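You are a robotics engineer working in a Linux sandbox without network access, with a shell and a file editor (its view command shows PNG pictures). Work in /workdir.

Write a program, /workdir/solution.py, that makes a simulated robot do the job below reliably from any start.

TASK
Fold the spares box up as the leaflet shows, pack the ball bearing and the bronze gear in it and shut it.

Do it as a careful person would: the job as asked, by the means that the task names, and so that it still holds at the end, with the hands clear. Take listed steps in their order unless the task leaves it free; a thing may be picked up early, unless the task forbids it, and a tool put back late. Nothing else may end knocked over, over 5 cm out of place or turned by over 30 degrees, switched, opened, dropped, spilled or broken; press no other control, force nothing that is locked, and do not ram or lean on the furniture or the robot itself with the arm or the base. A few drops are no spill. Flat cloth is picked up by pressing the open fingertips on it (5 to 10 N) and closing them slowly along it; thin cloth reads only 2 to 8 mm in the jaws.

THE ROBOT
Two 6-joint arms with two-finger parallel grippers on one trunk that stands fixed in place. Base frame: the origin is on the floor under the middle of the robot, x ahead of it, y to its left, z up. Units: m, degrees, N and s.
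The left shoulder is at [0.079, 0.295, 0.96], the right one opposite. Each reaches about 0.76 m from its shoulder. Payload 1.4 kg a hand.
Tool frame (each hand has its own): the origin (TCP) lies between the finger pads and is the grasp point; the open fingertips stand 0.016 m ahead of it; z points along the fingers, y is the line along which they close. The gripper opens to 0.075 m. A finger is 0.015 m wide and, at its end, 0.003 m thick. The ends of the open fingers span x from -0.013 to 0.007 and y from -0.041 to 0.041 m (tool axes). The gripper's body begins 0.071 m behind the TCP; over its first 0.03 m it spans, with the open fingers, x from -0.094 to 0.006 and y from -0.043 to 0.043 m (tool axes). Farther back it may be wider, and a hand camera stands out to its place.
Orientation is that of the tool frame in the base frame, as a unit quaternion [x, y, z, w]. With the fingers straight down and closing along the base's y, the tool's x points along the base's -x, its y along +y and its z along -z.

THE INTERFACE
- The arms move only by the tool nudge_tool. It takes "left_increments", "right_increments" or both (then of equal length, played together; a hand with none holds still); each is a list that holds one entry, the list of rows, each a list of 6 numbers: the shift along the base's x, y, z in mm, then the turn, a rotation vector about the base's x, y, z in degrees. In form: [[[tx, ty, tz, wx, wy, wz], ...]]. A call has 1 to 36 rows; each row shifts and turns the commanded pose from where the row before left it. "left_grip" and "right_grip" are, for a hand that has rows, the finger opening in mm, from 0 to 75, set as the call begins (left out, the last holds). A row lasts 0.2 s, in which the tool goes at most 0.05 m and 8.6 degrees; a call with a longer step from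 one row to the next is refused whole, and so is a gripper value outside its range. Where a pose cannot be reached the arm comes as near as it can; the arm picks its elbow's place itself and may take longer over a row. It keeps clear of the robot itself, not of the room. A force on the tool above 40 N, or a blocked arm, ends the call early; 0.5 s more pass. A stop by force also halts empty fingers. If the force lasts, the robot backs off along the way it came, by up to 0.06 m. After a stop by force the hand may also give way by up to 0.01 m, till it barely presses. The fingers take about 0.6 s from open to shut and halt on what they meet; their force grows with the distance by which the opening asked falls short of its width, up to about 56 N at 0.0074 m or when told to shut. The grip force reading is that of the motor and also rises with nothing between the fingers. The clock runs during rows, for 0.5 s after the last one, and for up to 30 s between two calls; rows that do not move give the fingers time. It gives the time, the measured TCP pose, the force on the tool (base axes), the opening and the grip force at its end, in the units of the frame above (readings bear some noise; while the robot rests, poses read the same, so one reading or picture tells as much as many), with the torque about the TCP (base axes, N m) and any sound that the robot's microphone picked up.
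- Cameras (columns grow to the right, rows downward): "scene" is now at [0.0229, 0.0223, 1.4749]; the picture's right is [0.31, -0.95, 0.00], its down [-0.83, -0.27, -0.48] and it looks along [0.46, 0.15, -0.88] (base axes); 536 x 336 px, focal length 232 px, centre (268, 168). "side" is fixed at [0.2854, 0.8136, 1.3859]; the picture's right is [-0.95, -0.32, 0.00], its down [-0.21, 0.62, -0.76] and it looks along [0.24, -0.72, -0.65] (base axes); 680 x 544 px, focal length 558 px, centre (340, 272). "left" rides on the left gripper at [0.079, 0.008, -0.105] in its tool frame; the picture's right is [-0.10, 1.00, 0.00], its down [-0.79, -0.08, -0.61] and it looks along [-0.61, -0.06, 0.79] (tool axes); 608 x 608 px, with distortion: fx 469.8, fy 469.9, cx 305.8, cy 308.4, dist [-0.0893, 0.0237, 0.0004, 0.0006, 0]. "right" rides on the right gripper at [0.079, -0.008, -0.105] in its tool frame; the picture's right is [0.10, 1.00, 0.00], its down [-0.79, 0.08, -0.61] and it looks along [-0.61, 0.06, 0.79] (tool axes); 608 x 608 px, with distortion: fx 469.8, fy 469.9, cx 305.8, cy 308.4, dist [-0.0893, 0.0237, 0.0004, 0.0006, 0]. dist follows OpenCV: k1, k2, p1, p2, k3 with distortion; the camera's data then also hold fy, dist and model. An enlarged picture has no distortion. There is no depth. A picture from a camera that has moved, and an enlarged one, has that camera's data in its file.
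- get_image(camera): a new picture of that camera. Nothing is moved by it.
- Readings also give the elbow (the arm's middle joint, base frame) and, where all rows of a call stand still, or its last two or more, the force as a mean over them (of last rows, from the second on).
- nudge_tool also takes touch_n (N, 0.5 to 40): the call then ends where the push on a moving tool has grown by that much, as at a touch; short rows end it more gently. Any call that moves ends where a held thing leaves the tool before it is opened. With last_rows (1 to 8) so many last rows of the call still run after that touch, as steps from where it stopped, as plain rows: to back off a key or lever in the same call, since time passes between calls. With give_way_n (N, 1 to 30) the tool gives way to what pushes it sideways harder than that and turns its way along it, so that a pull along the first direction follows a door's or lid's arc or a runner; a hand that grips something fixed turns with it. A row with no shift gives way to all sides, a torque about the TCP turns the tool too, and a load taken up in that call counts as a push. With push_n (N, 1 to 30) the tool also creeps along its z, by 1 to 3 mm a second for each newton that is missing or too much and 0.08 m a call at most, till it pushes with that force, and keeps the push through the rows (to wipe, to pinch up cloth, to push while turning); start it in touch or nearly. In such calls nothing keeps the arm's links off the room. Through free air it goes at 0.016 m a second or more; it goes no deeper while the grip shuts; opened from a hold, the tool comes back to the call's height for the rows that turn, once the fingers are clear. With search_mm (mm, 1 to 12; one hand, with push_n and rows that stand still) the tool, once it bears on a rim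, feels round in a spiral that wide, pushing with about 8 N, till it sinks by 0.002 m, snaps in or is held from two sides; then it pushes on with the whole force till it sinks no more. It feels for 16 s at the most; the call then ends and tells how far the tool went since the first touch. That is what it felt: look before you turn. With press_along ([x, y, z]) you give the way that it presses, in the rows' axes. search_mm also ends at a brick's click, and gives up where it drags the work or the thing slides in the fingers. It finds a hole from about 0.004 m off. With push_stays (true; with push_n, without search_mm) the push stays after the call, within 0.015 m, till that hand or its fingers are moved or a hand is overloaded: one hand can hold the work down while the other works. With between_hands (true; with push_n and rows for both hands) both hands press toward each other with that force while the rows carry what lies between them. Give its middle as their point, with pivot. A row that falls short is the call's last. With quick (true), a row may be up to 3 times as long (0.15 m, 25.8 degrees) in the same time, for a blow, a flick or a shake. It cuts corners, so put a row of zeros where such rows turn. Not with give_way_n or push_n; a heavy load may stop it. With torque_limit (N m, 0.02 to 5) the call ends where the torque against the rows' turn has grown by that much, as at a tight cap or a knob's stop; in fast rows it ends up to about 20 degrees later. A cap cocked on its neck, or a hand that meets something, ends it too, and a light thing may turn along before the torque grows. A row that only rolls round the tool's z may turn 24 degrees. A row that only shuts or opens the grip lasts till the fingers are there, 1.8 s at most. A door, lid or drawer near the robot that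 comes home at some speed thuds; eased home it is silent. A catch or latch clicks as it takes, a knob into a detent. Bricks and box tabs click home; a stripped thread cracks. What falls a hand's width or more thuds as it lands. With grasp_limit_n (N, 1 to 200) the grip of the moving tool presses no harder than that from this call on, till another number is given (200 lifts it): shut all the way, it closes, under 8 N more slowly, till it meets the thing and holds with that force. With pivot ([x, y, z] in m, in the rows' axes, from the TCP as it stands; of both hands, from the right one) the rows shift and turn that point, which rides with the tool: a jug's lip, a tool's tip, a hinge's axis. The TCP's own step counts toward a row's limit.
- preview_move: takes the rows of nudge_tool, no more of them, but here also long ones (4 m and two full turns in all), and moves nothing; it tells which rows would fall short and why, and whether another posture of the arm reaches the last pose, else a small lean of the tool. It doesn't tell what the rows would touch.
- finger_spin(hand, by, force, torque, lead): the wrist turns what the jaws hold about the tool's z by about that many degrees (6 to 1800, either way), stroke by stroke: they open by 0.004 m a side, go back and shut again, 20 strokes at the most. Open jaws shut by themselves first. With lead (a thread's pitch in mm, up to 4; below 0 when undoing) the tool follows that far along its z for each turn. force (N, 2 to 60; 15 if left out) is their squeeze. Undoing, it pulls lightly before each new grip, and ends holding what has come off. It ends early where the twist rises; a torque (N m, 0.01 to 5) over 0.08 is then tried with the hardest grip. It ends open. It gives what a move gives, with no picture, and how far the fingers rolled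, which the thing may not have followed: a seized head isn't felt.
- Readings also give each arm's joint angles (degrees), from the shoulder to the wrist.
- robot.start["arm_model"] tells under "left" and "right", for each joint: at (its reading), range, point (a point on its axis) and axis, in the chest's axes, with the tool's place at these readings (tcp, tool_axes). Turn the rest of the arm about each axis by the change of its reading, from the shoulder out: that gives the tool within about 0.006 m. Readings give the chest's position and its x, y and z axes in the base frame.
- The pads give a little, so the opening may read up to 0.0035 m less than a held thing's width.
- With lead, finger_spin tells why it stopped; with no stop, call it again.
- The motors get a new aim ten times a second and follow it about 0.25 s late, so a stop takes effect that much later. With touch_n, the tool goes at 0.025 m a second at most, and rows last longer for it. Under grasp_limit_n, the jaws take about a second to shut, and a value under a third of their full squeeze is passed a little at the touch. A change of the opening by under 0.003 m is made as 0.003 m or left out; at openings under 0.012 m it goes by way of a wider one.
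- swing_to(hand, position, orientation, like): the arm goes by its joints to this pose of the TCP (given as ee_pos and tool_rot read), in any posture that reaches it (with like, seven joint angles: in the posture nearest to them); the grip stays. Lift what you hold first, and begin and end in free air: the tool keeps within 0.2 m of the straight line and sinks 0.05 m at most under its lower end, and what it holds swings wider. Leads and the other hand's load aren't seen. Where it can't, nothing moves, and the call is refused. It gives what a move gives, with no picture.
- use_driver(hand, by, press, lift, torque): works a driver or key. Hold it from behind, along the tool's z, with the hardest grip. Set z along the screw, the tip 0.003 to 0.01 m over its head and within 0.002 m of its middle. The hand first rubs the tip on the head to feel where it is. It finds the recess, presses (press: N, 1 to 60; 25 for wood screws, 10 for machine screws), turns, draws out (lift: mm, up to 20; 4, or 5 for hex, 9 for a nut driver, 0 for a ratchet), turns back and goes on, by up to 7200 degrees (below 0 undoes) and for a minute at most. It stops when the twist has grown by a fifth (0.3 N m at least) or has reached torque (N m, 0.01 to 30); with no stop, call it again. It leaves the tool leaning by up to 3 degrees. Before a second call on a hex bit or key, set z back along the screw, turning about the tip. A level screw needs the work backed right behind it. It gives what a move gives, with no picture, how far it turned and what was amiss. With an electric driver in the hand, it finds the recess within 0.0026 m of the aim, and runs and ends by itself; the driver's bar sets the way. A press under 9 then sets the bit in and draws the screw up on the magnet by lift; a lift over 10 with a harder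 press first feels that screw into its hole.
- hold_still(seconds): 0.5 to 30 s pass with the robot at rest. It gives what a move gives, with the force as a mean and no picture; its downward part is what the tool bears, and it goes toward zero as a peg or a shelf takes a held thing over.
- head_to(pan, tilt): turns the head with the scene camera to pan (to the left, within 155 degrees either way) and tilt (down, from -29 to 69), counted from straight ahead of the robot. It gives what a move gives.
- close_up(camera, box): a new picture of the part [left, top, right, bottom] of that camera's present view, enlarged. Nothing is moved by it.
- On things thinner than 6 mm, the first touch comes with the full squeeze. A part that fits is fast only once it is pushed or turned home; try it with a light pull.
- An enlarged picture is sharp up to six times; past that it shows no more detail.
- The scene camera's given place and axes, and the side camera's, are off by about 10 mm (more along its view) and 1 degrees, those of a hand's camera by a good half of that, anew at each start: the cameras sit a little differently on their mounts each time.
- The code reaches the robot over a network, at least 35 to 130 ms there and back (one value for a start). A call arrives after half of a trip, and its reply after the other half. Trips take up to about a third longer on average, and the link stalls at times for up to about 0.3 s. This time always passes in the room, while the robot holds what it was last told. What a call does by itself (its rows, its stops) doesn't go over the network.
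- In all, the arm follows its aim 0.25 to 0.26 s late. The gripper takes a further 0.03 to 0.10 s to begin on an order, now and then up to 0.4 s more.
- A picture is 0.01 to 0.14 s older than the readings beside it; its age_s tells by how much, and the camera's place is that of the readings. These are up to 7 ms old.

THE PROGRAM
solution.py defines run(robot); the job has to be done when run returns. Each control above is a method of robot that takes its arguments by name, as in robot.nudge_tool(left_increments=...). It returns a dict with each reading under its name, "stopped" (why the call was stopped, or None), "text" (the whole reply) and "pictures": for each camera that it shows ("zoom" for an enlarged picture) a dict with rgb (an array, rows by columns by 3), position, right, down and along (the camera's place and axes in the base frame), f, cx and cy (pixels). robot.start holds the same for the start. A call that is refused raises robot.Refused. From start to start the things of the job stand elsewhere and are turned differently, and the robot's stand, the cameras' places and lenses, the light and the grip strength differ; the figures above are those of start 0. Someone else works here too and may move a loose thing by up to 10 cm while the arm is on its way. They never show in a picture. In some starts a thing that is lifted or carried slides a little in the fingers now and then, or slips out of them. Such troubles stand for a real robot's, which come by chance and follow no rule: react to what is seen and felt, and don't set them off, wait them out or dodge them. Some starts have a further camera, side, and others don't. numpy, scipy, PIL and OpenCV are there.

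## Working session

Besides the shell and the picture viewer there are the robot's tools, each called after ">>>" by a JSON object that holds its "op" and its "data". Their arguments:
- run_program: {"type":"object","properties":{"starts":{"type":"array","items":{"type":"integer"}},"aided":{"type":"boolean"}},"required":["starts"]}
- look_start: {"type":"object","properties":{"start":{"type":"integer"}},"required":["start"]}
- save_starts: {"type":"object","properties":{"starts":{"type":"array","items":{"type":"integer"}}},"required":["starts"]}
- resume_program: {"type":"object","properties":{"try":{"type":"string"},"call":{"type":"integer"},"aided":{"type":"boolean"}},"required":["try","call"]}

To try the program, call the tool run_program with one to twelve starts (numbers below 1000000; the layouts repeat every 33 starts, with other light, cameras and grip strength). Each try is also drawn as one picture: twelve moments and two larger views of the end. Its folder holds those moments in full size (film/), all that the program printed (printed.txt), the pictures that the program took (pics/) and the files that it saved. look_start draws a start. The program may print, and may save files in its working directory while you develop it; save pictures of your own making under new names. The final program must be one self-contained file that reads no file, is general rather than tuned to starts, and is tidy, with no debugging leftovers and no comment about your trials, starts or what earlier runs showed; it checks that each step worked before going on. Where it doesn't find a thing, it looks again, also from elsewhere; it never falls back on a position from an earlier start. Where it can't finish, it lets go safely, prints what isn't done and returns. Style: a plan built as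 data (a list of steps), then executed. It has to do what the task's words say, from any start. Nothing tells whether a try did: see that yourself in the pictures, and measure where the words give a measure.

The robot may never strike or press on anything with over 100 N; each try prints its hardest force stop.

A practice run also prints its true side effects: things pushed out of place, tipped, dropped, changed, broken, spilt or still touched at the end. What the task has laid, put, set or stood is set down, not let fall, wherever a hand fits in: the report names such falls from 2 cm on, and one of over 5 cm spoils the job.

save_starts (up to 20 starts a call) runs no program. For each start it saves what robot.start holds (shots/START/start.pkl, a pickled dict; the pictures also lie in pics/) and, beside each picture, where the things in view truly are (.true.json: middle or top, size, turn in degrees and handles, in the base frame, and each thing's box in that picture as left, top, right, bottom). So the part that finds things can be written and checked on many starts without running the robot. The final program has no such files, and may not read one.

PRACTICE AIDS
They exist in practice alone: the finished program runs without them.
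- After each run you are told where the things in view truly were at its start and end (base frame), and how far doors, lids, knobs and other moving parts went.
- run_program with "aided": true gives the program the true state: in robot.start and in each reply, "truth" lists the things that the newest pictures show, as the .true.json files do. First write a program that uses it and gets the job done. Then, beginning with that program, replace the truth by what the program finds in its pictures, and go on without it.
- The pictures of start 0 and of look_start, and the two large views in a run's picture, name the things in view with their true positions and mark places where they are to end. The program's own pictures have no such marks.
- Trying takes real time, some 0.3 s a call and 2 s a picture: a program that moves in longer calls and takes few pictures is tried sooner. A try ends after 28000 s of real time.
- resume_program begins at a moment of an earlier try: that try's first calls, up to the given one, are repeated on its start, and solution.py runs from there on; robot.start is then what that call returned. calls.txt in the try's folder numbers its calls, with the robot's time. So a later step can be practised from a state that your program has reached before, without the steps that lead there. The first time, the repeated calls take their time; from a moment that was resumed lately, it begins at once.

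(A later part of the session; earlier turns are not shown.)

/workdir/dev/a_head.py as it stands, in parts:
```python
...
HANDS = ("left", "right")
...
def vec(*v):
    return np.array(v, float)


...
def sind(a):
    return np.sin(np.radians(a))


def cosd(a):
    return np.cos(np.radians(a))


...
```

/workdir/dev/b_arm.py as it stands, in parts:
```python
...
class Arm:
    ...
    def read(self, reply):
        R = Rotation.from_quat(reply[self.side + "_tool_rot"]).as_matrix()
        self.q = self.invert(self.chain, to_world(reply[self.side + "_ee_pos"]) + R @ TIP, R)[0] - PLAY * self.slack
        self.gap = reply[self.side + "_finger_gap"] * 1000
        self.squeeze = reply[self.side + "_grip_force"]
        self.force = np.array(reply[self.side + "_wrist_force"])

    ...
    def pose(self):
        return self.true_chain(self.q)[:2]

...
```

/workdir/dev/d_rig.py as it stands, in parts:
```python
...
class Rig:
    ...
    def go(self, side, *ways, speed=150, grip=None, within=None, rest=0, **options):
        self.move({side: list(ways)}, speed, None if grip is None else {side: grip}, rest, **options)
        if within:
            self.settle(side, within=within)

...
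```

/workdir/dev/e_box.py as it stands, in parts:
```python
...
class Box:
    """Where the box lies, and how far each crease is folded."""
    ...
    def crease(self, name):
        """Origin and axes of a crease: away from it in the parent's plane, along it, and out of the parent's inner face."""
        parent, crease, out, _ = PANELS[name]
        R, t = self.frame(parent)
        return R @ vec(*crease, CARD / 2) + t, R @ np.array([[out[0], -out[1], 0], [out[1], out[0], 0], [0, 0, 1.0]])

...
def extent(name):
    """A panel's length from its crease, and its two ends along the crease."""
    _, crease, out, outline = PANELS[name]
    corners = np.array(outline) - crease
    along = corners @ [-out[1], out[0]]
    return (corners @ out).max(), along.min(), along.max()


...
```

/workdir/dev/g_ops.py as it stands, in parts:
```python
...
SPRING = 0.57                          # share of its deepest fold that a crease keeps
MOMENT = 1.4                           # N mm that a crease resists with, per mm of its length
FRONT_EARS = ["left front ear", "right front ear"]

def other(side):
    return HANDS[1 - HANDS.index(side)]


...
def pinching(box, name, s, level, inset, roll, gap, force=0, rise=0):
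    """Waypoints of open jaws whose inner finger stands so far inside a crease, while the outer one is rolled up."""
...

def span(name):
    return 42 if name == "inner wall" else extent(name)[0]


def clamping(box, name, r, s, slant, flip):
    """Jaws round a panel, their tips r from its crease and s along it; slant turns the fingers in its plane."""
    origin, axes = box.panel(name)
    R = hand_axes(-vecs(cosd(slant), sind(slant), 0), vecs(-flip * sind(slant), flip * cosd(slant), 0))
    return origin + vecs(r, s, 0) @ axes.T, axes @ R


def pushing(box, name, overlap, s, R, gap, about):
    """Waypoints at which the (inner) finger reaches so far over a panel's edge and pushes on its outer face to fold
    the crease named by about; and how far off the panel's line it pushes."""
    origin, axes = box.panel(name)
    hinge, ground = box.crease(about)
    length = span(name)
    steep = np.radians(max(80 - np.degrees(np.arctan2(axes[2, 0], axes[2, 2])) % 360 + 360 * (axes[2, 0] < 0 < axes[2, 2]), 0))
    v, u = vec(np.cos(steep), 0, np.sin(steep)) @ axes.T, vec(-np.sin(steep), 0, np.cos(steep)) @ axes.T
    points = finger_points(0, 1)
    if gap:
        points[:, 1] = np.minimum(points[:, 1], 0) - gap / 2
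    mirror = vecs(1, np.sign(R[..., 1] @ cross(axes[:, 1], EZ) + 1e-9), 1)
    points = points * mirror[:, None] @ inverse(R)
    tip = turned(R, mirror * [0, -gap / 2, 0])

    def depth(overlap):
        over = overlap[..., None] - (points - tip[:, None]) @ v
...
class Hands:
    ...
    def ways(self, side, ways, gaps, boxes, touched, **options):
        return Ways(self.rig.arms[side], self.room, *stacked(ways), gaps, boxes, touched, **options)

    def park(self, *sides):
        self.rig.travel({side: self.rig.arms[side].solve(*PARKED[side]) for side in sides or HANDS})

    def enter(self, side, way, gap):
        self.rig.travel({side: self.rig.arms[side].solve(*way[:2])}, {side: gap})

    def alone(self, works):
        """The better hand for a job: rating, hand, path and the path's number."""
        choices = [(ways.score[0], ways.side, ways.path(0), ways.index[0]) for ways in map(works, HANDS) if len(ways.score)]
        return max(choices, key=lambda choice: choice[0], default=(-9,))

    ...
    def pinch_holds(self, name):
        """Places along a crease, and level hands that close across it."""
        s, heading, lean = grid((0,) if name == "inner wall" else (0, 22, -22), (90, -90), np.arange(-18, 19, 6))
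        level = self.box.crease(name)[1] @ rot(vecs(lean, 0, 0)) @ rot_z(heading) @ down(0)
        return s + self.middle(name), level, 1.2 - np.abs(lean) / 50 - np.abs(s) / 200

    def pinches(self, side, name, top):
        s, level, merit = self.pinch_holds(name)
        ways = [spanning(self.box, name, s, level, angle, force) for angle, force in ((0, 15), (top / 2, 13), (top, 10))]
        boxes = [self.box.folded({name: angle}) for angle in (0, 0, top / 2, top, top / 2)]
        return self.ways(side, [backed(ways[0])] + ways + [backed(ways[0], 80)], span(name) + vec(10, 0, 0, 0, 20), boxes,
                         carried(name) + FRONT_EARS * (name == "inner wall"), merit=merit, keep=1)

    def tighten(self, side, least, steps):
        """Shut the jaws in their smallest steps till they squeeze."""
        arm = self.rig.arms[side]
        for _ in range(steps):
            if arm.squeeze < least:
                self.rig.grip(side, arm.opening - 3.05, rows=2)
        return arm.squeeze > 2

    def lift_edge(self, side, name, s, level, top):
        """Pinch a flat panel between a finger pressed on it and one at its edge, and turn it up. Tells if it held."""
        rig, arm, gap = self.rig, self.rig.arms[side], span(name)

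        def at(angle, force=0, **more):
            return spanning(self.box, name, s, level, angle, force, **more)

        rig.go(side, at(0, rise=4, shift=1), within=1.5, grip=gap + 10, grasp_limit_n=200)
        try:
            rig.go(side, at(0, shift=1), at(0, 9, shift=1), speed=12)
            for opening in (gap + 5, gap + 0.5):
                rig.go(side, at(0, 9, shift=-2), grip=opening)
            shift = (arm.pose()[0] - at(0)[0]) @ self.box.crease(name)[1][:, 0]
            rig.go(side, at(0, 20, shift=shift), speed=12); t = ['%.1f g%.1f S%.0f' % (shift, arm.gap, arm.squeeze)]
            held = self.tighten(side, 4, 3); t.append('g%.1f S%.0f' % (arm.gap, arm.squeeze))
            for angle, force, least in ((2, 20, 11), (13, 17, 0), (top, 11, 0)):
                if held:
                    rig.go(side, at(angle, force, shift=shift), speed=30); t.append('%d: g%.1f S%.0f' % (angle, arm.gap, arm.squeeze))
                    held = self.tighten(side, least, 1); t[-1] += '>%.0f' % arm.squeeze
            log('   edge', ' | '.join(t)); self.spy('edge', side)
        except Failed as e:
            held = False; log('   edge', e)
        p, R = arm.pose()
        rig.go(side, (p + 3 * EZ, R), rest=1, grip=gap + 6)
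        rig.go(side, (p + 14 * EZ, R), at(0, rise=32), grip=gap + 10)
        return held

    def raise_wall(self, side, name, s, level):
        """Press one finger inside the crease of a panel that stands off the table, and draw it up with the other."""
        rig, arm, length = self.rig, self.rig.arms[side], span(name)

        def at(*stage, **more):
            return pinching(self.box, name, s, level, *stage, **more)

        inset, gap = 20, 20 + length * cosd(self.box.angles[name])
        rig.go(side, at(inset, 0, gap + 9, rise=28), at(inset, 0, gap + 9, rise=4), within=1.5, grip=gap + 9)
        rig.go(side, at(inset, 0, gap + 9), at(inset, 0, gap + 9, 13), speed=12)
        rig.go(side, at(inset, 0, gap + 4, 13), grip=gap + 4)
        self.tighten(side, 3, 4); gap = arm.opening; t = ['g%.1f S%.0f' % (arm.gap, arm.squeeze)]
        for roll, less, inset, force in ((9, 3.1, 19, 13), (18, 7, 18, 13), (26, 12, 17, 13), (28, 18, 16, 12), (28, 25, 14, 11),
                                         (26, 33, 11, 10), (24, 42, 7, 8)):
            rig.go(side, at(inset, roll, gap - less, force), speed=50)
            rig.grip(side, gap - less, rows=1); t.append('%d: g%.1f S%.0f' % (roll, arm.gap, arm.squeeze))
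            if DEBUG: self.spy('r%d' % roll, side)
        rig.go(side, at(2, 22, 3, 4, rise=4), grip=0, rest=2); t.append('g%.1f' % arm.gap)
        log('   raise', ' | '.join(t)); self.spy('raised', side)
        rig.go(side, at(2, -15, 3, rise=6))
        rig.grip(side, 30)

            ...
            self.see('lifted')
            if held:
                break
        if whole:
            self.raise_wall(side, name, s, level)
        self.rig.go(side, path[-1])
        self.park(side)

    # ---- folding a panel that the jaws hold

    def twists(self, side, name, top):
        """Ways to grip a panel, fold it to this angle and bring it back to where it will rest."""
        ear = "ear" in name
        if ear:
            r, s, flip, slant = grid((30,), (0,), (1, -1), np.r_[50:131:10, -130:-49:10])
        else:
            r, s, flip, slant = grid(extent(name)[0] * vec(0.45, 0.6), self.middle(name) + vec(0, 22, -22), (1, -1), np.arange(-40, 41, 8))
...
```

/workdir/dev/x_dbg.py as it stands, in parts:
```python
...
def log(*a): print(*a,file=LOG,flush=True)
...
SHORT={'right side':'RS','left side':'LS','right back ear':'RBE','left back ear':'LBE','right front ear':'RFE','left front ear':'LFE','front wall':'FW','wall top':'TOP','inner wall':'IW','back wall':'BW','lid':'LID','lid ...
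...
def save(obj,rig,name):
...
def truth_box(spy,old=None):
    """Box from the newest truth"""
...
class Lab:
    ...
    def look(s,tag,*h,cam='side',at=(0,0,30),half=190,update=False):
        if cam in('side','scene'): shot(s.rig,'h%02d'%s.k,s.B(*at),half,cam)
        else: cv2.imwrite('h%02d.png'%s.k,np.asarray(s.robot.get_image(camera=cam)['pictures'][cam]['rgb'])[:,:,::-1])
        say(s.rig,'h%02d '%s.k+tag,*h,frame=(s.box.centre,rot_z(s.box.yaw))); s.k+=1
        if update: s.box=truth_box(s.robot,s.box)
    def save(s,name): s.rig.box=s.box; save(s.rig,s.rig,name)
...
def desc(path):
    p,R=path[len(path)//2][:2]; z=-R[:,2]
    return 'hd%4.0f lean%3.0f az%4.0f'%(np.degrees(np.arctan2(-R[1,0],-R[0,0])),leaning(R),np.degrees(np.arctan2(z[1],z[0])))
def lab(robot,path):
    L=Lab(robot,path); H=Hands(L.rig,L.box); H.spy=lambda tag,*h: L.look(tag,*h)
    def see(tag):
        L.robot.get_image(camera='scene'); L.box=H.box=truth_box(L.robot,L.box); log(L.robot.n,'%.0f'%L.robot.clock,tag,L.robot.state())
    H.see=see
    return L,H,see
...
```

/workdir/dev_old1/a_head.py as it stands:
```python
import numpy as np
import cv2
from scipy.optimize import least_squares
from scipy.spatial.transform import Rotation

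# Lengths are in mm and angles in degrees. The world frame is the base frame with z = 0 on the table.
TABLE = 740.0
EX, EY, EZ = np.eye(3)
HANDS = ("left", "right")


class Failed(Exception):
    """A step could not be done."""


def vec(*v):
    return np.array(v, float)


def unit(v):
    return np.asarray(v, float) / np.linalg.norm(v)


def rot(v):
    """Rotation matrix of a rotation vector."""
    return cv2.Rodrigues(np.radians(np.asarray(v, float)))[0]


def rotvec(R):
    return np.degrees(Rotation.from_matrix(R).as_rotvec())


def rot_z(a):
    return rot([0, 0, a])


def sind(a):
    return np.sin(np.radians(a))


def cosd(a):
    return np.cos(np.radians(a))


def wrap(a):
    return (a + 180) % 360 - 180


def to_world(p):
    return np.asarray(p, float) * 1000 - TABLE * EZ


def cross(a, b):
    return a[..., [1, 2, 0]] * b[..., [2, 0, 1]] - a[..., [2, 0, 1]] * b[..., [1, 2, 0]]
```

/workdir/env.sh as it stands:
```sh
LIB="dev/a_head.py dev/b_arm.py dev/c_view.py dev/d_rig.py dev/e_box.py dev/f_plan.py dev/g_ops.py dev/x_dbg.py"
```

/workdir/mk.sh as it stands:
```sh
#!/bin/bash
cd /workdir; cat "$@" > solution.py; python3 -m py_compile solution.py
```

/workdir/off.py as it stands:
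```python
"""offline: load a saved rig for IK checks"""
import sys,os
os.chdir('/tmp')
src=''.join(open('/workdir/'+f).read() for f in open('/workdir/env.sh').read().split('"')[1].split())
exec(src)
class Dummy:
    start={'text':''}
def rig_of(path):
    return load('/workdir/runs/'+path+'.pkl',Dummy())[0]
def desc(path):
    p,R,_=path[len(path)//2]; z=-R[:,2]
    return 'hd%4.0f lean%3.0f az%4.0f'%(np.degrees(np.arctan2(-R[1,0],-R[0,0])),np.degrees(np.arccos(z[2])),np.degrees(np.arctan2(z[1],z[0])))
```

```bash
cd /workdir; python3 - <<'E'
s=open('dev/g_ops.py').read()
a=s.index("def span(name):"); b=s.index("def clamping(")
s=s[:a]+'''def span(name):
    return 42 if name == "inner wall" else extent(name)[0]


def stroke(length, start, top):
    """Stages (inset, roll, opening, the panel's angle) in which jaws draw a panel up from its angle of rest.

    While the panel meets the outer finger steeply its edge sticks, and the hand rolls with it; then the edge slides."""
    inset = min(68 - length * cosd(start), 46)
    stages = [(inset, 0, inset + length * cosd(start), start)]
    rolls, angles = np.arange(0, MOST_ROLL + 0.1, 0.5), np.arange(0, 171.0)
    while stages[-1][1] < MOST_ROLL - 3 and stages[-1][3] - stages[-1][1] < SLIDING:
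        inset, gap = stages[-1][0] - 0.8, stages[-1][2] - 3.05
        slants = np.degrees(np.arcsin(np.minimum(sind(start) + inset / length * sind(rolls), 0.99)))
        k = np.abs(length * cosd(slants) + inset * cosd(rolls) - gap).argmin()
        stages.append((inset, rolls[k], gap, rolls[k] + slants[k]))
    while stages[-1][3] - stages[-1][1] > SLIDING - 4 and stages[-1][3] < top - 3:
        inset, roll, gap, _ = stages[-1]
        roll += np.clip(LAST_ROLL - roll, -4, 6)
        slants = np.maximum(angles - roll, 1)
        gaps = np.where(slants < 90, length * cosd(slants) + inset * cosd(roll), inset * sind(angles) / sind(slants)) + 1.5
        gap = min(max(gap - 5.5, gaps[top]), gap - 3.05)
        stages.append((inset, roll, gap, angles[np.abs(gaps - gap).argmin()]))
    return stages


'''+s[b:]
s=s.replace('''FRONT_EARS =''','''MOST_ROLL, LAST_ROLL = 35, 26          # how far the hand rolls while it draws a panel up, and while it bends it over
SLIDING = 56                           # angle between a panel and the hand's level from which its edge slides on the pad
FRONT_EARS =''',1)
a=s.index("    def raise_wall("); b=s.index("    # ---- folding a panel that the jaws hold")
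s=s[:a]+'''    def draw_up(self, side, name, s, level, top):
        """Press one finger inside the crease of a panel that stands off the table, and draw it up with the other."""
        rig, arm = self.rig, self.rig.arms[side]
        stages = stroke(span(name), self.box.angles[name], top)

        def at(inset, roll, gap, force=0, rise=0):
            return pinching(self.box, name, s, level, inset, roll, gap, force, rise)

        inset, _, gap, start = stages[0]
        rig.go(side, at(inset + 1, 0, gap + 7, rise=span(name) * sind(start) + 10), grip=gap + 7)
        rig.go(side, at(inset + 1, 0, gap + 7, rise=4), within=1.5)
        t = []
        try:
            rig.go(side, at(inset + 1, 0, gap + 7), at(inset + 1, 0, gap + 7, 18), speed=12)
            rig.go(side, at(inset, 0, gap + 2, 18), grip=gap + 2)
            if start < 40:
                self.tighten(side, 1.5, 2)
            more = min(arm.opening - gap, 0) if start < 40 else 0; t = ['%.0f: want %.1f g%.1f S%.0f' % (start, gap, arm.gap, arm.squeeze)]
            for inset, roll, gap, angle in stages[1:]:
                rig.go(side, at(inset + more, roll, gap + more, 18), grip=gap + more, speed=50)
                if DEBUG: rig.robot.get_image(camera=side); b = truth_box(rig.robot, self.box); p, R = arm.pose(); o, ax = b.crease(name); t.append('r%d th%d/%d a%d/%d S%.0f' % (roll, angle, b.angles[name], inset, (o - p + R[:, 1] * np.sign(R[:, 1] @ ax[:, 0]) * arm.gap / 2) @ ax[:, 0], arm.squeeze))
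            self.spy('drawn', side)
            for _, _, gap, _ in stages[-2:0:-2]:
                if gap < inset + span(name) * cosd(SPRING * angle):
                    rig.go(side, at(inset + more, roll, gap + more, 14), grip=gap + more)
        except Failed as e:
            t.append(str(e))
        log('   draw', ' | '.join(t))
        gap = min(inset + span(name) * cosd(SPRING * angle) + 9, 75)
        rig.go(side, at(inset, roll / 2, gap, 8), grip=gap)
        rig.go(side, at(inset, 0, gap), at(inset, 0, gap, rise=span(name) + 8))
        return stages[-1][3] > top - 4

    def pinch(self, name, top):
        score, side, path, i = self.alone(lambda side: self.pinches(side, name, 33))
        log('pinch', name, side, '%.2f' % score, desc(path[1:2]))
        s, level = [part[i] for part in self.pinch_holds(name)[:2]]
        self.enter(side, path[0], span(name) + 10)
        for _ in range(8):
            if self.box.angles[name] < 4:
                self.lift_edge(side, name, s, level, 33)
            else:
                self.draw_up(side, name, s, level, top)
            self.see('stroke')
            if self.box.angles[name] > SPRING * top - 8:
                break
        self.rig.go(side, path[-1])
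        self.park(side)

'''+s[b:]
s=s.replace("(90, -90), np.arange(-18, 19, 6))\n        level = self.box.crease","(90, -90), (-8, -4, 0, 4, 8))\n        level = self.box.crease")
s=s.replace("1.2 - np.abs(lean) / 50 - np.abs(s) / 200","1.2 - np.abs(lean) / 25 - np.abs(s) / 200")
s=s.replace("((2, 20, 11), (13, 17, 0), (top, 11, 0))","((2, 20, 11), (13, 19, 0), (top, 17, 0))")
s=s.replace("; self.spy('edge', side)","")
open('dev/g_ops.py','w').write(s)
s=open('dev/x_dbg.py').read()
s=s.replace("L.robot.get_image(camera='scene'); L.box=H.box=truth_box(L.robot,L.box);","""L.robot.get_image(camera='scene'); f=set(L.robot.fresh)
        for cam in ('side','left','right'):
            if sum('spares box '+k in f for k in SHORT)<14 and cam in L.robot.start.get('pictures',{cam:0})|{'side':0,'left':0,'right':0}: L.robot.get_image(camera=cam); f|=L.robot.fresh
        L.robot.fresh=f; L.box=H.box=truth_box(L.robot,L.box);""")
open('dev/x_dbg.py','w').write(s)
E
cat > an27.py <<'E'
exec(open('/workdir/off.py').read())
for L in(45,35):
  for st in(5,10,20,30,40,55,70):
    print(L,st,' '.join('(%.0f %.0f %.0f %.0f)'%x for x in stroke(L,st,150)))
E
python3 an27.py
cat > dev/h8.py <<'E'
DEBUG=1
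def run(robot):
    L,H,see=lab(robot,'017_start6/drag')
    H.park(); see('start')
    try:
        H.pinch('right side',150); see('pinched'); L.save('rs')
        H.pinch('left side',150); see('pinched'); L.save('ls'); L.look('p')
    except Exception as e:
        import traceback; log('FAILED',traceback.format_exc()[-600:]); L.look('f')
E
. ./env.sh; ./mk.sh $LIB dev/h8.py
```

```text
45 5 (23 0 68 5) (22 18 65 32) (22 28 62 45) (21 35 59 56)
45 10 (24 0 68 10) (23 15 65 33) (22 24 62 46) (21 32 59 57)
45 20 (26 0 68 20) (25 10 65 36) (24 18 62 48) (23 24 59 58) (23 30 56 66) (22 35 53 73)
45 30 (29 0 68 30) (28 6 65 41) (27 12 62 51) (27 17 59 59) (26 22 56 67) (25 26 53 73) (24 30 50 80) (23 34 47 87) (23 30 41 95) (23 26 36 99) (23 26 30 106) (23 26 25 113) (23 26 19 134) (23 26 16 150)
45 40 (34 0 68 40) (33 4 65 48) (32 8 62 56) (31 11 59 62) (30 14 56 69) (30 18 53 75) (30 24 47 89) (30 26 42 98) (30 26 36 105) (30 26 31 113) (30 26 25 128) (30 26 20 149)
45 55 (42 0 68 55) (41 2 65 60) (41 8 59 76) (41 14 54 88) (41 20 48 100) (41 26 43 111) (41 26 37 120) (41 26 32 136) (41 26 26 150)
45 70 (46 0 61 70) (46 6 56 85) (46 12 50 97) (46 18 45 109) (46 24 39 126) (46 26 34 140) (46 26 29 150)
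35 5 (33 0 68 5) (32 13 65 30) (32 20 62 42) (31 25 59 52) (30 30 56 61) (29 35 53 69)
35 10 (34 0 68 10) (33 11 65 32) (32 17 62 43) (31 22 59 53) (30 27 56 62) (30 32 53 69) (29 35 50 75)
35 20 (35 0 68 20) (34 8 65 36) (34 12 62 46) (33 17 59 55) (32 21 56 63) (31 25 53 71) (30 28 50 78) (30 32 47 84) (30 28 41 95) (30 26 36 103) (30 26 30 113) (30 26 25 131) (30 26 19 150)
35 30 (38 0 68 30) (37 5 65 41) (36 9 62 50) (35 12 59 58) (34 16 56 65) (34 18 53 72) (33 21 50 78) (33 26 44 94) (33 26 39 103) (33 26 33 112) (33 26 28 129) (33 26 22 148)
35 40 (41 0 68 40) (40 4 65 49) (40 6 62 56) (39 8 59 62) (38 11 56 69) (38 17 50 86) (38 23 45 99) (38 26 39 110) (38 26 34 122) (38 26 28 140) (38 26 24 150)
35 55 (46 0 66 55) (45 2 63 62) (45 8 58 79) (45 14 52 93) (45 20 47 106) (45 26 41 119) (45 26 36 134) (45 26 30 147)
35 70 (46 0 58 70) (46 6 52 87) (46 12 47 101) (46 18 41 123) (46 24 36 136) (46 26 30 148)
```

>>> {"op": "resume_program", "data": {"try": "017_start6", "call": 62, "aided": true}}

```text
start 6: the program ran to its end; ended at 490 s after 379 calls; force stops 1, the hardest at 40 N; side effects: none; picture: runs/051_start6/film.png
truly, at the start (base frame, m): spares box middle [0.448, 0.044, 0.741], turned -16.0 degrees; ball bearing middle [0.58, -0.178, 0.749], turned -97.0 degrees; spares box inside top [0.449, 0.046, 0.743], turned -16.0 degrees; bronze gear middle [0.361, -0.182, 0.748], turned 30.0 degrees; spares box left side middle [0.353, 0.072, 0.741], turned to 0.0 degrees (shut 90.0, open 0.0); spares box left back ear middle [0.382, 0.167, 0.741], turned to 0.0 degrees (shut 90.0, open 0.0); spares box inner wall middle [0.406, -0.101, 0.741], turned to 0.0 degrees (shut 90.0, open 0.0); spares box left front ear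 middle [0.325, -0.026, 0.741], turned to -0.0 degrees (shut 90.0, open 0.0); spares box wall top middle [0.413, -0.076, 0.741], turned to -0.0 degrees (shut 90.0, open 0.0); spares box front wall middle [0.42, -0.051, 0.741], turned to -0.0 degrees (shut 90.0, open 0.0); spares box back wall middle [0.477, 0.139, 0.741], turned to -0.0 degrees (shut 90.0, open 0.0); spares box left lid wing middle [0.419, 0.257, 0.741], turned to 0.0 degrees (shut 90.0, open 0.0); spares box right front ear middle [0.515, -0.082, 0.741], turned to -0.0 degrees (shut 90.0, open 0.0); spares box lid middle [0.503, 0.229, 0.741], turned to 0.0 degrees (shut 90.0, open 0.0); spares box right side middle [0.544, 0.016, 0.741], turned to 0.0 degrees (shut 90.0, open 0.0); spares box right back ear middle [0.571, 0.111, 0.741], turned to 0.0 degrees (shut 90.0, open 0.0)
truly, at the end (base frame, m): spares box middle [0.444, 0.105, 0.741], turned -15.0 degrees; ball bearing middle [0.58, -0.178, 0.749], turned -97.0 degrees; spares box inside top [0.445, 0.107, 0.743], turned -15.0 degrees; bronze gear middle [0.361, -0.182, 0.748], turned 30.0 degrees; spares box left back ear middle [0.39, 0.222, 0.763], turned to 0.1 degrees (shut 90.0, open 0.0); spares box left lid wing middle [0.41, 0.318, 0.742], turned to 0.0 degrees (shut 90.0, open 0.0); spares box left side middle [0.364, 0.127, 0.763], turned to 72.5 degrees (shut 90.0, open 0.0); spares box lid middle [0.495, 0.292, 0.742], turned to -0.0 degrees (shut 90.0, open 0.0); spares box back wall middle [0.471, 0.201, 0.742], turned to 0.0 degrees (shut 90.0, open 0.0); spares box lid flap middle [0.519, 0.378, 0.741], turned to 0.0 degrees (shut 90.0, open 0.0); priming bung middle [0.33, 0.605, 0.756], turned -90.0 degrees; pump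 vane middle [0.465, 0.568, 0.758], turned 0.0 degrees; spares box left front ear middle [0.337, 0.029, 0.763], turned to -0.1 degrees (shut 90.0, open 0.0); spares box right lid wing middle [0.582, 0.271, 0.742], turned to 0.2 degrees (shut 90.0, open 0.0); spares box inner wall middle [0.404, -0.04, 0.742], turned to -0.0 degrees (shut 90.0, open 0.0); black thumb nut middle [0.395, 0.635, 0.747], turned -90.0 degrees
truly, parts that move: spares box left side turns from 90 (shut) to 0 (open) degrees: 0 at the start, 0 to 131.3 on the way, 72.5 at the end; spares box left back ear turns from 90 (shut) to 0 (open) degrees: 0 at the start, 0 to 0.3 on the way, 0.1 at the end; spares box inner wall turns from 90 (shut) to 0 (open) degrees: 0 at the start, 0 to 0 on the way, -0 at the end; spares box left front ear turns from 90 (shut) to 0 (open) degrees: -0 at the start, -0.1 to 0.2 on the way, -0.1 at the end; spares box wall top turns from 90 (shut) to 0 (open) degrees: -0 at the start, -0.1 to -0 on the way, -0.1 at the end; spares box front wall turns from 90 (shut) to 0 (open) degrees: -0 at the start, -0 to 0.6 on the way, 0.3 at the end; spares box back wall turns from 90 (shut) to 0 (open) degrees: -0 at the start, -0 to 0.2 on the way, 0 at the end; spares box left lid wing turns from 90 (shut) to 0 (open) degrees: 0 at the start, 0 to 0 on the way, 0 at the end
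```

```bash
cd /workdir; cat $(ls -d runs/* | tail -1)/log.txt | cut -c1-420
```

```text
67 107 start box [409, 123, 1] -19.0
pinch right side left 0.45 hd  71 lean  9 az  48
   edge 0.8 g45.2 S0 | g37.6 S9 | 2: g37.6 S9>13 | 13: g33.1 S0>0
85 132 stroke box [409, 124, 1] -19.0 RBE 1
   edge 0.3 g45.6 S0 | g39.9 S6 | 2: g39.9 S6>9 | 13: g37.6 S10>10 | 33: g35.3 S0>0
108 161 stroke box [408, 125, 1] -20.0 RBE 1
   edge 0.9 g44.8 S0 | g42.9 S5 | 2: g42.6 S4>8 | 13: g41.0 S9>9 | 33: g40.7 S7>7
127 184 stroke box [399, 129, 1] -20.0 RS 8 RBE 1
145 204.3 h00 drawn L p[ 76.1 -20.1  20.1] e[-4.3  1.2 -1. ] F[ 0.1  0.  16.3] g59.3 box [400, 129, 1] -20.0 RS 11 RBE 1
   draw 8: want 68.0 g68.4 S10 | r16 th32/10 a22/22 S0 | r25 th45/10 a21/24 S0 | r33 th57/10 a21/25 S0
151 208 stroke box [405, 125, 1] -20.0 RS 11 RBE 1
166 224.3 h01 drawn L p[ 75.3 -19.6  19.9] e[-3.9  2.  -0.9] F[ 0.1  0.4 15.4] g56.2 box [404, 126, 1] -20.0 RS 11 RBE 1
   draw 11: want 68.0 g68.4 S7 | r14 th32/25 a23/24 S2 | r23 th46/10 a22/22 S0 | r31 th56/10 a21/23 S0 | r35 th61/10 a20/23 S0
172 228 stroke box [410, 122, 1] -19.0 RS 11 RBE 1
186 243.1 h02 drawn L p[ 73.8 -21.   19. ] e[-5.4  0.8 -1.7] F[ 0.4  0.9 15.2] g53.6 box [411, 122, 1] -19.0 RS 11 RBE 1
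   draw 11: want 68.0 g68.4 S8 | r14 th32/10 a23/23 S0 | r23 th45/10 a22/25 S0 | r31 th56/10 a21/26 S0 | r35 th61/10 a20/25 S0
192 247 stroke box [418, 118, 2] -19.0 RS 11 RBE 1
205 261.0 h03 drawn L p[ 72.  -21.   19.3] e[-6.6  1.3 -1.7] F[-0.7  0.9 15.5] g54.3 box [419, 118, 1] -18.0 RS 11 RBE 1
   draw 11: want 68.0 g70.3 S4 | r14 th32/10 a23/25 S0 | r23 th45/10 a22/26 S0 | r31 th56/10 a21/28 S0 | r35 th61/10 a20/27 S0
211 265 stroke box [427, 113, 2] -17.0 RS 11
227 282.5 h04 drawn L p[ 73.6 -21.9  19.8] e[-4.9  0.9 -1.2] F[ 0.1  0.6 13.5] g57.4 box [428, 114, 1] -17.0 RS 11
   draw 11: want 68.0 g70.7 S4 | r14 th33/11 a23/24 S0 | r23 th46/11 a22/25 S0 | r31 th56/11 a21/27 S0 | r35 th61/11 a20/26 S0
233 287 stroke box [436, 109, 2] -16.0 RS 11
239 293 pinched box [436, 109, 2] -16.0 RS 11?
== saved rs at call 239
pinch left side left 0.86 hd  73 lean  9 az  97
   edge 1.3 g46.0 S5 | g46.0 S5 | 2: g46.0 S5>15 | 13: g44.1 S12>12 | 33: g42.9 S5>5
256 319 stroke box [434, 109, 2] -17.0 RS 11 LS 11
271 334.7 h05 drawn L p[-77.4   1.8  18.8] e[ 1.1  2.  -2.2] F[-1.5  1.3 19.4] g55.1 box [434, 109, 1] -17.0 RS 11 LS 12
   draw 11: want 68.0 g70.7 S4 | r14 th33/28 a23/22 S0 | r23 th45/12 a22/20 S0 | r31 th57/12 a21/21 S0 | r35 th62/12 a20/21 S0
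277 339 stroke box [432, 110, 1] -17.0 RS 11 LS 12
293 355.5 h06 drawn L p[-77.7   0.8  19.2] e[ 1.3  1.1 -1.5] F[-2.2  0.7 19.8] g56.2 box [432, 110, 1] -17.0 RS 11 LS 15
   draw 12: want 68.0 g68.8 S11 | r14 th33/30 a23/20 S1 | r22 th46/24 a22/20 S4 | r30 th56/14 a21/21 S0 | r35 th63/14 a20/21 S0
299 360 stroke box [429, 111, 2] -17.0 RS 11 LS 15
   ## STOPPED stopped in row 2 (left hand): the force on the tool passed its limit at 40 N (the readings are from after the stop); the commanded pose is now the measured one
   draw 15: want 68.0 g68.8 S12 | a move was stopped: stopped in row 2 (left hand): the force on the tool passed its limit at 40 N (the readings are from after the stop); the commanded pose is now the measured one
311 372 stroke box [431, 110, 1] -17.0 RS 11 LS 16
327 388.9 h07 drawn L p[-79.9   1.7  17.9] e[-1.2  2.1 -1.9] F[-0.6  1.9 20.1] g54.3 box [431, 110, 1] -17.0 RS 11 LS 58
   draw 16: want 68.0 g68.8 S12 | r11 th34/33 a24/20 S0 | r19 th46/43 a23/21 S0 | r26 th57/51 a22/20 S0 | r33 th66/58 a21/18 S0
333 393 stroke box [429, 110, 1] -17.0 RS 11 LS 26
354 413.0 h08 drawn L p[-76.8   0.6  17. ] e[-2.7  1.  -1.8] F[-2.   0.2 18.8] g49.0 box [430, 109, 1] -17.0 RS 11 LS 72
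   draw 26: want 68.0 g70.3 S2 | r7 th38/39 a26/23 S0 | r14 th49/48 a26/24 S0 | r19 th57/55 a25/23 S0 | r24 th66/61 a24/22 S0 | r29 th73/67 a23/20 S0 | r34 th80/71 a22/18 S0
361 419 stroke box [429, 110, 1] -17.0 RS 11 LS 36
396 448.4 h09 drawn L p[-62.6   0.6   6.7] e[-4.4  0.8 -1.3] F[-1.3  1.  20. ] g15.6 box [431, 110, 1] -17.0 RS 11 LS 119 FW 1
   draw 36: want 68.0 g67.3 S3 | r5 th45/50 a30/29 S0 | r9 th53/58 a29/30 S0 | r13 th60/66 a29/30 S0 | r17 th67/73 a28/30 S0 | r20 th73/79 a27/30 S0 | r24 th79/85 a26/30 S0 | r27 th85/91 a25/30 S0 | r26 th95/96 a25/28 S0 | r26 th102/102 a25/27 S0 | r26 th109/108 a25/27 S0 | r26 th117/115 a25/26 S0 | r26 th143/117 a25/22 S3 | r26 th154/118 a25/18 S4
403 454 stroke box [440, 107, 1] -16.0 RS 11 LS 67
426 476.2 h10 drawn L p[-48.6   1.9  10. ] e[-4.5  1.8 -1.5] F[-1.1  0.8 20. ] g30.4 box [440, 107, 1] -16.0 RS 11 LS 131
   draw 67: want 63.6 g65.4 S0 | r6 th82/79 a46/42 S0 | r12 th94/91 a46/43 S0 | r18 th106/102 a46/44 S0 | r24 th120/113 a46/44 S0 | r26 th134/121 a46/43 S0 | r26 th147/131 a46/41 S0
434 483 stroke box [444, 105, 1] -15.0 RS 11 LS 72
440 490 pinched box [444, 105, 1] -15.0 RS 11? LS 72
== saved ls at call 440
441 489.7 h11 p box [444, 105, 1] -15.0 RS 11? LS 72
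```

```bash
cd /workdir; python3 - <<'E'
s=open('dev/g_ops.py').read()
s=s.replace("def stroke(length, start, top):","def stroke(length, start, top, most):")
s=s.replace("np.arange(0, MOST_ROLL + 0.1, 0.5)","np.arange(0, most + 0.1, 0.5)").replace("stages[-1][1] < MOST_ROLL - 3 and","stages[-1][1] < most - 3 and")
s=s.replace('''MOST_ROLL, LAST_ROLL = 35, 26          # how far the hand rolls while it draws a panel up, and while it bends it over''','''LAST_ROLL = 22                         # how far the hand is rolled while it bends a panel over''')
s=s.replace('''        gap = min(max(gap - 5.5, gaps[top]), gap - 3.05)
        stages.append((inset, roll, gap, angles[np.abs(gaps - gap).argmin()]))''','''        gaps -= 5 * np.clip((slants - 85) / 25, 0, 1)
        gap = min(max(gap - 5.5, gaps[top]), gap - 3.05)
        stages.append((inset, roll, gap, angles[np.abs(gaps - gap).argmin()]))
        if inset < 38 and stages[-1][3] > 100:
            break''')
a=s.index("        rig.go(side, at(0, rise=4, shift=1)"); b=s.index("            shift = (arm.pose()")
s=s[:a]+'''        rig.go(side, at(0, rise=4, shift=-3), within=1.5, grip=gap + 18, grasp_limit_n=200)
        try:
            rig.go(side, at(0, shift=-3), at(0, 9, shift=-3), speed=12)
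            for opening in gap + vec(12.6, 7.3, 2):
                rig.go(side, at(0, 9, shift=-5), grip=opening)
'''+s[b:]
s=s.replace("((2, 20, 11), (13, 19, 0), (top, 17, 0))","((2, 20, 11), (13, 19, 7), (28, 18, 5), (top, 16, 0))")
s=s.replace("def draw_up(self, side, name, s, level, top):","def draw_up(self, side, name, s, level, top, most):").replace("self.box.angles[name], top)\n\n        def at(inset","self.box.angles[name], top, most)\n\n        def at(inset")
s=s.replace('''                rig.go(side, at(inset + more, roll, gap + more, 18), grip=gap + more, speed=50)
''','''                rig.go(side, at(inset + more, roll, gap + more, 18), grip=gap + more if arm.squeeze < 9 else None, speed=50)
''')
a=s.index("    def pinch(self"); b=s.index("    # ---- folding a panel that the jaws hold")
s=s[:a]+'''    def pinch(self, name, top):
        for roll in (52, 44, 38, 33):
            score, side, path, i = self.alone(lambda side: self.pinches(side, name, roll))
            if score > 0.5:
                break
        log('pinch', name, side, roll, '%.2f' % score, desc(path[1:2]))
        s, level = [part[i] for part in self.pinch_holds(name)[:2]]
        self.enter(side, path[0], span(name) + 18)
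        for _ in range(8):
            if self.box.angles[name] < 17:
                self.lift_edge(side, name, s, level, roll)
            elif top:
                self.draw_up(side, name, s, level, top, roll)
            self.see('stroke')
            if self.box.angles[name] > max(SPRING * top - 8, 17):
                break
        self.rig.go(side, path[-1])
        self.park(side)

'''+s[b:]
s=s.replace("for angle, force in ((0, 15), (top / 2, 13), (top, 10))]","for angle, force in ((0, 14), (top / 2, 12), (top, 10))]")
open('dev/g_ops.py','w').write(s)
E
sed -i 's/stroke(L,st,150)/stroke(L,st,150,44)/; s/(5,10,20,30,40,55,70)/(18,25,30,40,55,70)/' an27.py; python3 an27.py
. ./env.sh; ./mk.sh $LIB dev/h8.py
```

```text
45 18 (25 0 68 18) (24 11 65 35) (24 18 62 47) (23 26 59 57) (22 32 56 66) (21 38 53 75) (20 44 50 83)
45 25 (27 0 68 25) (26 8 65 38) (26 14 62 49) (25 20 59 58) (24 26 56 66) (23 30 53 74) (22 36 50 82) (22 41 47 89)
45 30 (29 0 68 30) (28 6 65 41) (27 12 62 51) (27 17 59 59) (26 22 56 67) (25 26 53 73) (24 30 50 80) (23 34 47 87) (23 39 44 94) (22 44 41 100) (22 40 35 108)
45 40 (34 0 68 40) (33 4 65 48) (32 8 62 56) (31 11 59 62) (30 14 56 69) (30 18 53 75) (30 22 47 88) (30 22 42 95) (30 22 36 103)
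45 55 (42 0 68 55) (41 2 65 60) (41 8 59 76) (41 14 54 88) (41 20 48 100) (41 22 43 108) (41 22 37 115) (41 22 32 127) (41 22 26 141) (41 22 23 150)
45 70 (46 0 61 70) (46 6 56 85) (46 12 50 97) (46 18 45 107) (46 22 39 119) (46 22 34 130) (46 22 28 144) (46 22 25 151)
35 18 (35 0 68 18) (34 8 65 34) (33 14 62 45) (32 18 59 54) (32 22 56 62) (31 26 53 70) (30 30 50 77) (29 34 47 84) (28 37 44 90) (28 41 41 97) (28 37 35 108)
35 25 (36 0 68 25) (35 6 65 38) (35 10 62 48) (34 14 59 56) (33 18 56 64) (32 22 53 71) (31 24 50 77) (31 28 47 83) (30 30 44 89) (30 26 38 100) (30 22 33 107)
35 30 (38 0 68 30) (37 5 65 41) (36 9 62 50) (35 12 59 58) (34 16 56 65) (34 18 53 72) (33 21 50 78) (33 22 44 92) (33 22 39 101)
35 40 (41 0 68 40) (40 4 65 49) (40 6 62 56) (39 8 59 62) (38 11 56 69) (38 17 50 86) (38 22 45 99) (38 22 39 108)
35 55 (46 0 66 55) (45 2 63 62) (45 8 58 79) (45 14 52 93) (45 20 47 106) (45 22 41 115) (45 22 36 126) (45 22 30 138) (45 22 25 150)
35 70 (46 0 58 70) (46 6 52 87) (46 12 47 100) (46 18 41 114) (46 22 36 126) (46 22 30 139) (46 22 26 150)
```

>>> {"op": "resume_program", "data": {"try": "017_start6", "call": 62, "aided": true}}

```text
start 6: the program ran to its end; ended at 296 s after 186 calls; force stops 0; side effects: none; picture: runs/052_start6/film.png
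truly, at the start (base frame, m): spares box middle [0.448, 0.044, 0.741], turned -16.0 degrees; ball bearing middle [0.58, -0.178, 0.749], turned -97.0 degrees; spares box inside top [0.449, 0.046, 0.743], turned -16.0 degrees; bronze gear middle [0.361, -0.182, 0.748], turned 30.0 degrees; spares box left side middle [0.353, 0.072, 0.741], turned to 0.0 degrees (shut 90.0, open 0.0); spares box left back ear middle [0.382, 0.167, 0.741], turned to 0.0 degrees (shut 90.0, open 0.0); spares box inner wall middle [0.406, -0.101, 0.741], turned to 0.0 degrees (shut 90.0, open 0.0); spares box left front ear middle [0.325, -0.026, 0.741], turned to -0.0 degrees (shut 90.0, open 0.0); spares box wall top middle [0.413, -0.076, 0.741], turned to -0.0 degrees (shut 90.0, open 0.0); spares box front wall middle [0.42, -0.051, 0.741], turned to -0.0 degrees (shut 90.0, open 0.0); spares box back wall middle [0.477, 0.139, 0.741], turned to -0.0 degrees (shut 90.0, open 0.0); spares box left lid wing middle [0.419, 0.257, 0.741], turned to 0.0 degrees (shut 90.0, open 0.0); spares box right front ear middle [0.515, -0.082, 0.741], turned to -0.0 degrees (shut 90.0, open 0.0); spares box lid middle [0.503, 0.229, 0.741], turned to 0.0 degrees (shut 90.0, open 0.0); spares box right side middle [0.544, 0.016, 0.741], turned to 0.0 degrees (shut 90.0, open 0.0); spares box right back ear middle [0.571, 0.111, 0.741], turned to 0.0 degrees (shut 90.0, open 0.0)
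truly, at the end (base frame, m): spares box middle [0.399, 0.131, 0.742], turned -19.0 degrees; ball bearing middle [0.58, -0.178, 0.749], turned -97.0 degrees; spares box inside top [0.4, 0.133, 0.743], turned -19.0 degrees; bronze gear middle [0.361, -0.182, 0.748], turned 30.0 degrees; spares box left back ear middle [0.339, 0.257, 0.742], turned to 0.2 degrees (shut 90.0, open 0.0); spares box left lid wing middle [0.38, 0.346, 0.742], turned to 0.0 degrees (shut 90.0, open 0.0); spares box left side middle [0.306, 0.164, 0.742], turned to 0.5 degrees (shut 90.0, open 0.0); spares box lid middle [0.463, 0.314, 0.741], turned to 0.0 degrees (shut 90.0, open 0.0); spares box back wall middle [0.432, 0.225, 0.742], turned to -0.0 degrees (shut 90.0, open 0.0); spares box lid flap middle [0.493, 0.398, 0.742], turned to 0.0 degrees (shut 90.0, open 0.0); spares box left front ear middle [0.272, 0.068, 0.742], turned to 0.1 degrees (shut 90.0, open 0.0); priming bung middle [0.33, 0.605, 0.756], turned -90.0 degrees; spares box right back ear middle [0.522, 0.193, 0.753], turned to 0.4 degrees (shut 90.0, open 0.0); spares box right lid wing middle [0.548, 0.287, 0.742], turned to 0.2 degrees (shut 90.0, open 0.0); pump vane middle [0.465, 0.568, 0.758], turned 0.0 degrees; spares box right side middle [0.49, 0.1, 0.753], turned to 31.5 degrees (shut 90.0, open 0.0)
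truly, parts that move: spares box left side turns from 90 (shut) to 0 (open) degrees: 0 at the start, 0 to 0.6 on the way, 0.5 at the end; spares box left back ear turns from 90 (shut) to 0 (open) degrees: 0 at the start, 0 to 0.2 on the way, 0.2 at the end; spares box inner wall turns from 90 (shut) to 0 (open) degrees: 0 at the start, 0 to 0 on the way, -0 at the end; spares box left front ear turns from 90 (shut) to 0 (open) degrees: -0 at the start, -0 to 0.1 on the way, 0.1 at the end; spares box wall top turns from 90 (shut) to 0 (open) degrees: -0 at the start, -0 to -0 on the way, -0 at the end; spares box front wall turns from 90 (shut) to 0 (open) degrees: -0 at the start, -0 to 0.2 on the way, 0.2 at the end; spares box back wall turns from 90 (shut) to 0 (open) degrees: -0 at the start, -0 to 0.1 on the way, -0 at the end; spares box left lid wing turns from 90 (shut) to 0 (open) degrees: 0 at the start, 0 to 0 on the way, 0 at the end
```

```bash
cd /workdir; cat $(ls -d runs/* | tail -1)/log.txt | grep -v ' drawn ' | cut -c1-420
```

```text
67 107 start box [409, 123, 1] -19.0
pinch right side left 33 0.45 hd  71 lean  9 az  48
   edge -1.6 g46.7 S0 | g42.6 S7 | 2: g42.2 S6>7 | 13: g36.9 S0>0
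86 134 stroke box [409, 124, 1] -19.0
   edge -2.0 g46.4 S0 | g42.2 S8 | 2: g42.2 S8>11 | 13: g39.9 S10>10 | 28: g39.9 S10>10 | 33: g39.9 S11>11
105 158 stroke box [404, 126, 1] -20.0 RS 11
   edge -2.0 g47.1 S0 | g42.6 S8 | 2: g42.6 S8>14 | 13: g39.9 S14>14 | 28: g39.9 S12>12 | 33: g39.9 S13>13
125 183 stroke box [405, 126, 1] -20.0 RS 18
   draw 18: want 68.0 g65.4 S8 | r11 th34/30 a24/22 S0 | r19 th47/36 a23/19 S0 | r25 th56/42 a22/18 S0 | r32 th66/45 a21/16 S0
148 205 stroke box [402, 128, 1] -20.0 RS 20
   draw 20: want 68.0 g69.9 S4 | r10 th35/32 a24/25 S0 | r17 th47/40 a24/25 S0 | r24 th57/45 a23/24 S0 | r30 th66/49 a22/23 S0
167 222 stroke box [403, 128, 2] -20.0 RS 23
   draw 23: want 68.0 g68.4 S8 | r9 th37/34 a25/26 S1 | r16 th48/40 a24/23 S0 | r22 th57/47 a24/22 S0 | r27 th66/49 a23/21 S0 | r33 th74/52 a22/19 S0
191 244 stroke box [403, 128, 1] -20.0 RS 25
   draw 25: want 68.0 g68.4 S8 | r8 th38/37 a26/26 S0 | r14 th49/45 a25/25 S0 | r20 th58/50 a25/24 S0 | r25 th65/55 a24/22 S0 | r30 th73/57 a23/20 S0
214 265 stroke box [402, 129, 1] -19.0 RS 29
   draw 29: want 68.0 g67.3 S3 | r7 th40/39 a27/28 S0 | r12 th50/45 a27/26 S1 | r17 th58/51 a26/24 S0 | r22 th65/55 a25/23 S0 | r27 th73/59 a24/21 S0 | r31 th80/61 a23/19 S0
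241 289 stroke box [399, 131, 2] -19.0 RS 32
247 296 pinched box [399, 131, 2] -19.0 RS 32
== saved rs at call 247
FAILED Traceback (most recent call last):
  File "solution.py", line 1379, in run
    H.pinch('left side',150); see('pinched'); L.save('ls'); L.look('p')
    ~~~~~~~^^^^^^^^^^^^^^^^^
  File "solution.py", line 1077, in pinch
    score, side, path, i = self.alone(lambda side: self.pinches(side, name, roll))
    ^^^^^^^^^^^^^^^^^^^^
ValueError: not enough values to unpack (expected 4, got 1)

248 296.1 h05 f box [399, 131, 2] -19.0 RS 32
```

```bash
cd /workdir; python3 - <<'E'
s=open('dev/g_ops.py').read()
s=s.replace('''for ways in map(works, HANDS) if len(ways.score)]
        return max(choices, key=lambda choice: choice[0], default=(-9,))''','''for ways in map(works, HANDS) if len(ways.score)]
        return max(choices, key=lambda choice: choice[0], default=(-9, None, None, None))''')
s=s.replace("return max(choices, key=lambda choice: choice[0], default=(-9,))","return max(choices, key=lambda choice: choice[0], default=(-9, None, None, None, None))")
s=s.replace("for angle, force in ((0, 14), (top / 2, 12), (top, 10))]","for angle, force in ((0, 14), (top / 2, 10), (top, 5))]")
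s=s.replace("((2, 20, 11), (13, 19, 7), (28, 18, 5), (top, 16, 0))","((2, 20, 11), (13, 19, 7), (28, 17, 5), (top, 27 - top / 3, 0))")
s=s.replace("rig.go(side, at(inset + more, roll, gap + more, 18), grip=","rig.go(side, at(inset + more, roll, gap + more, min(18, 27 - roll / 3)), grip=")
s=s.replace("if self.box.angles[name] < 17:\n","if self.box.angles[name] < 20:\n")
open('dev/g_ops.py','w').write(s)
E
cat > an28.py <<'E'
exec(open('/workdir/off.py').read())
rig=rig_of('017_start6/drag')
for c,yaw in(((409,123),-19),((420,30),22),((380,200),30),((400,150),15)):
  for name,ang in(('right side',{}),('left side',{'right side':80})):
    H=Hands(rig,Box(c,yaw,ang)); o=[]
    for roll in(52,44,38,33):
        best=None
        for side in HANDS:
            w=H.pinches(side,name,roll)
            if len(w.score) and (best is None or w.score[0]>best.score[0]): best=w
        o.append('%d:%s'%(roll,'-' if best is None else '%s %.2f %s'%(best.side[0],best.score[0],best.marks[0])))
    print(c,yaw,name,' '.join(o))
E
python3 an28.py
```

```text
(409, 123) -19 right side 52:l 0.45 [0.8 0.5 0.5 0.9] 44:l 0.47 [0.8 0.5 0.5 1.3] 38:l 0.47 [0.8 0.5 0.5 1.3] 33:l 0.47 [0.8 0.5 0.5 1.3]
(409, 123) -19 left side 52:- 44:l 0.01 [0.8 0.1 0.1 0.9] 38:l 0.68 [0.8 0.7 0.7 1.3] 33:l 1.10 [1.1 1.1 1.1 1.3]
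(420, 30) 22 right side 52:l 0.72 [0.8 0.7 0.7 1.1] 44:l 0.73 [0.8 0.7 0.7 1.3] 38:l 0.73 [0.8 0.7 0.7 1.3] 33:l 0.73 [0.8 0.7 0.7 1.3]
(420, 30) 22 left side 52:l -0.02 [0.8 0.  0.  1.2] 44:l 0.76 [0.8 0.9 0.8 1.3] 38:l 0.93 [0.9 1.  0.9 1.3] 33:l 1.05 [1.  1.2 1.  1.3]
(380, 200) 30 right side 52:l 1.18 [1.2 1.3 1.2 1.2] 44:l 1.22 [1.2 1.3 1.2 1.3] 38:l 1.22 [1.2 1.3 1.2 1.3] 33:l 1.22 [1.2 1.3 1.2 1.3]
(380, 200) 30 left side 52:l 0.88 [0.9 1.1 0.9 1.1] 44:l 1.22 [1.2 1.3 1.2 1.3] 38:l 1.22 [1.2 1.3 1.2 1.3] 33:l 1.22 [1.2 1.3 1.2 1.3]
(400, 150) 15 right side 52:l 1.05 [1.  1.1 1.  1.2] 44:l 1.05 [1.  1.1 1.  1.3] 38:l 1.05 [1.  1.1 1.  1.3] 33:l 1.05 [1.  1.1 1.  1.3]
(400, 150) 15 left side 52:l 0.16 [0.8 0.2 0.2 0.7] 44:l 0.88 [0.9 0.9 0.9 1.3] 38:l 1.11 [1.1 1.2 1.1 1.3] 33:l 1.22 [1.2 1.3 1.2 1.3]
```

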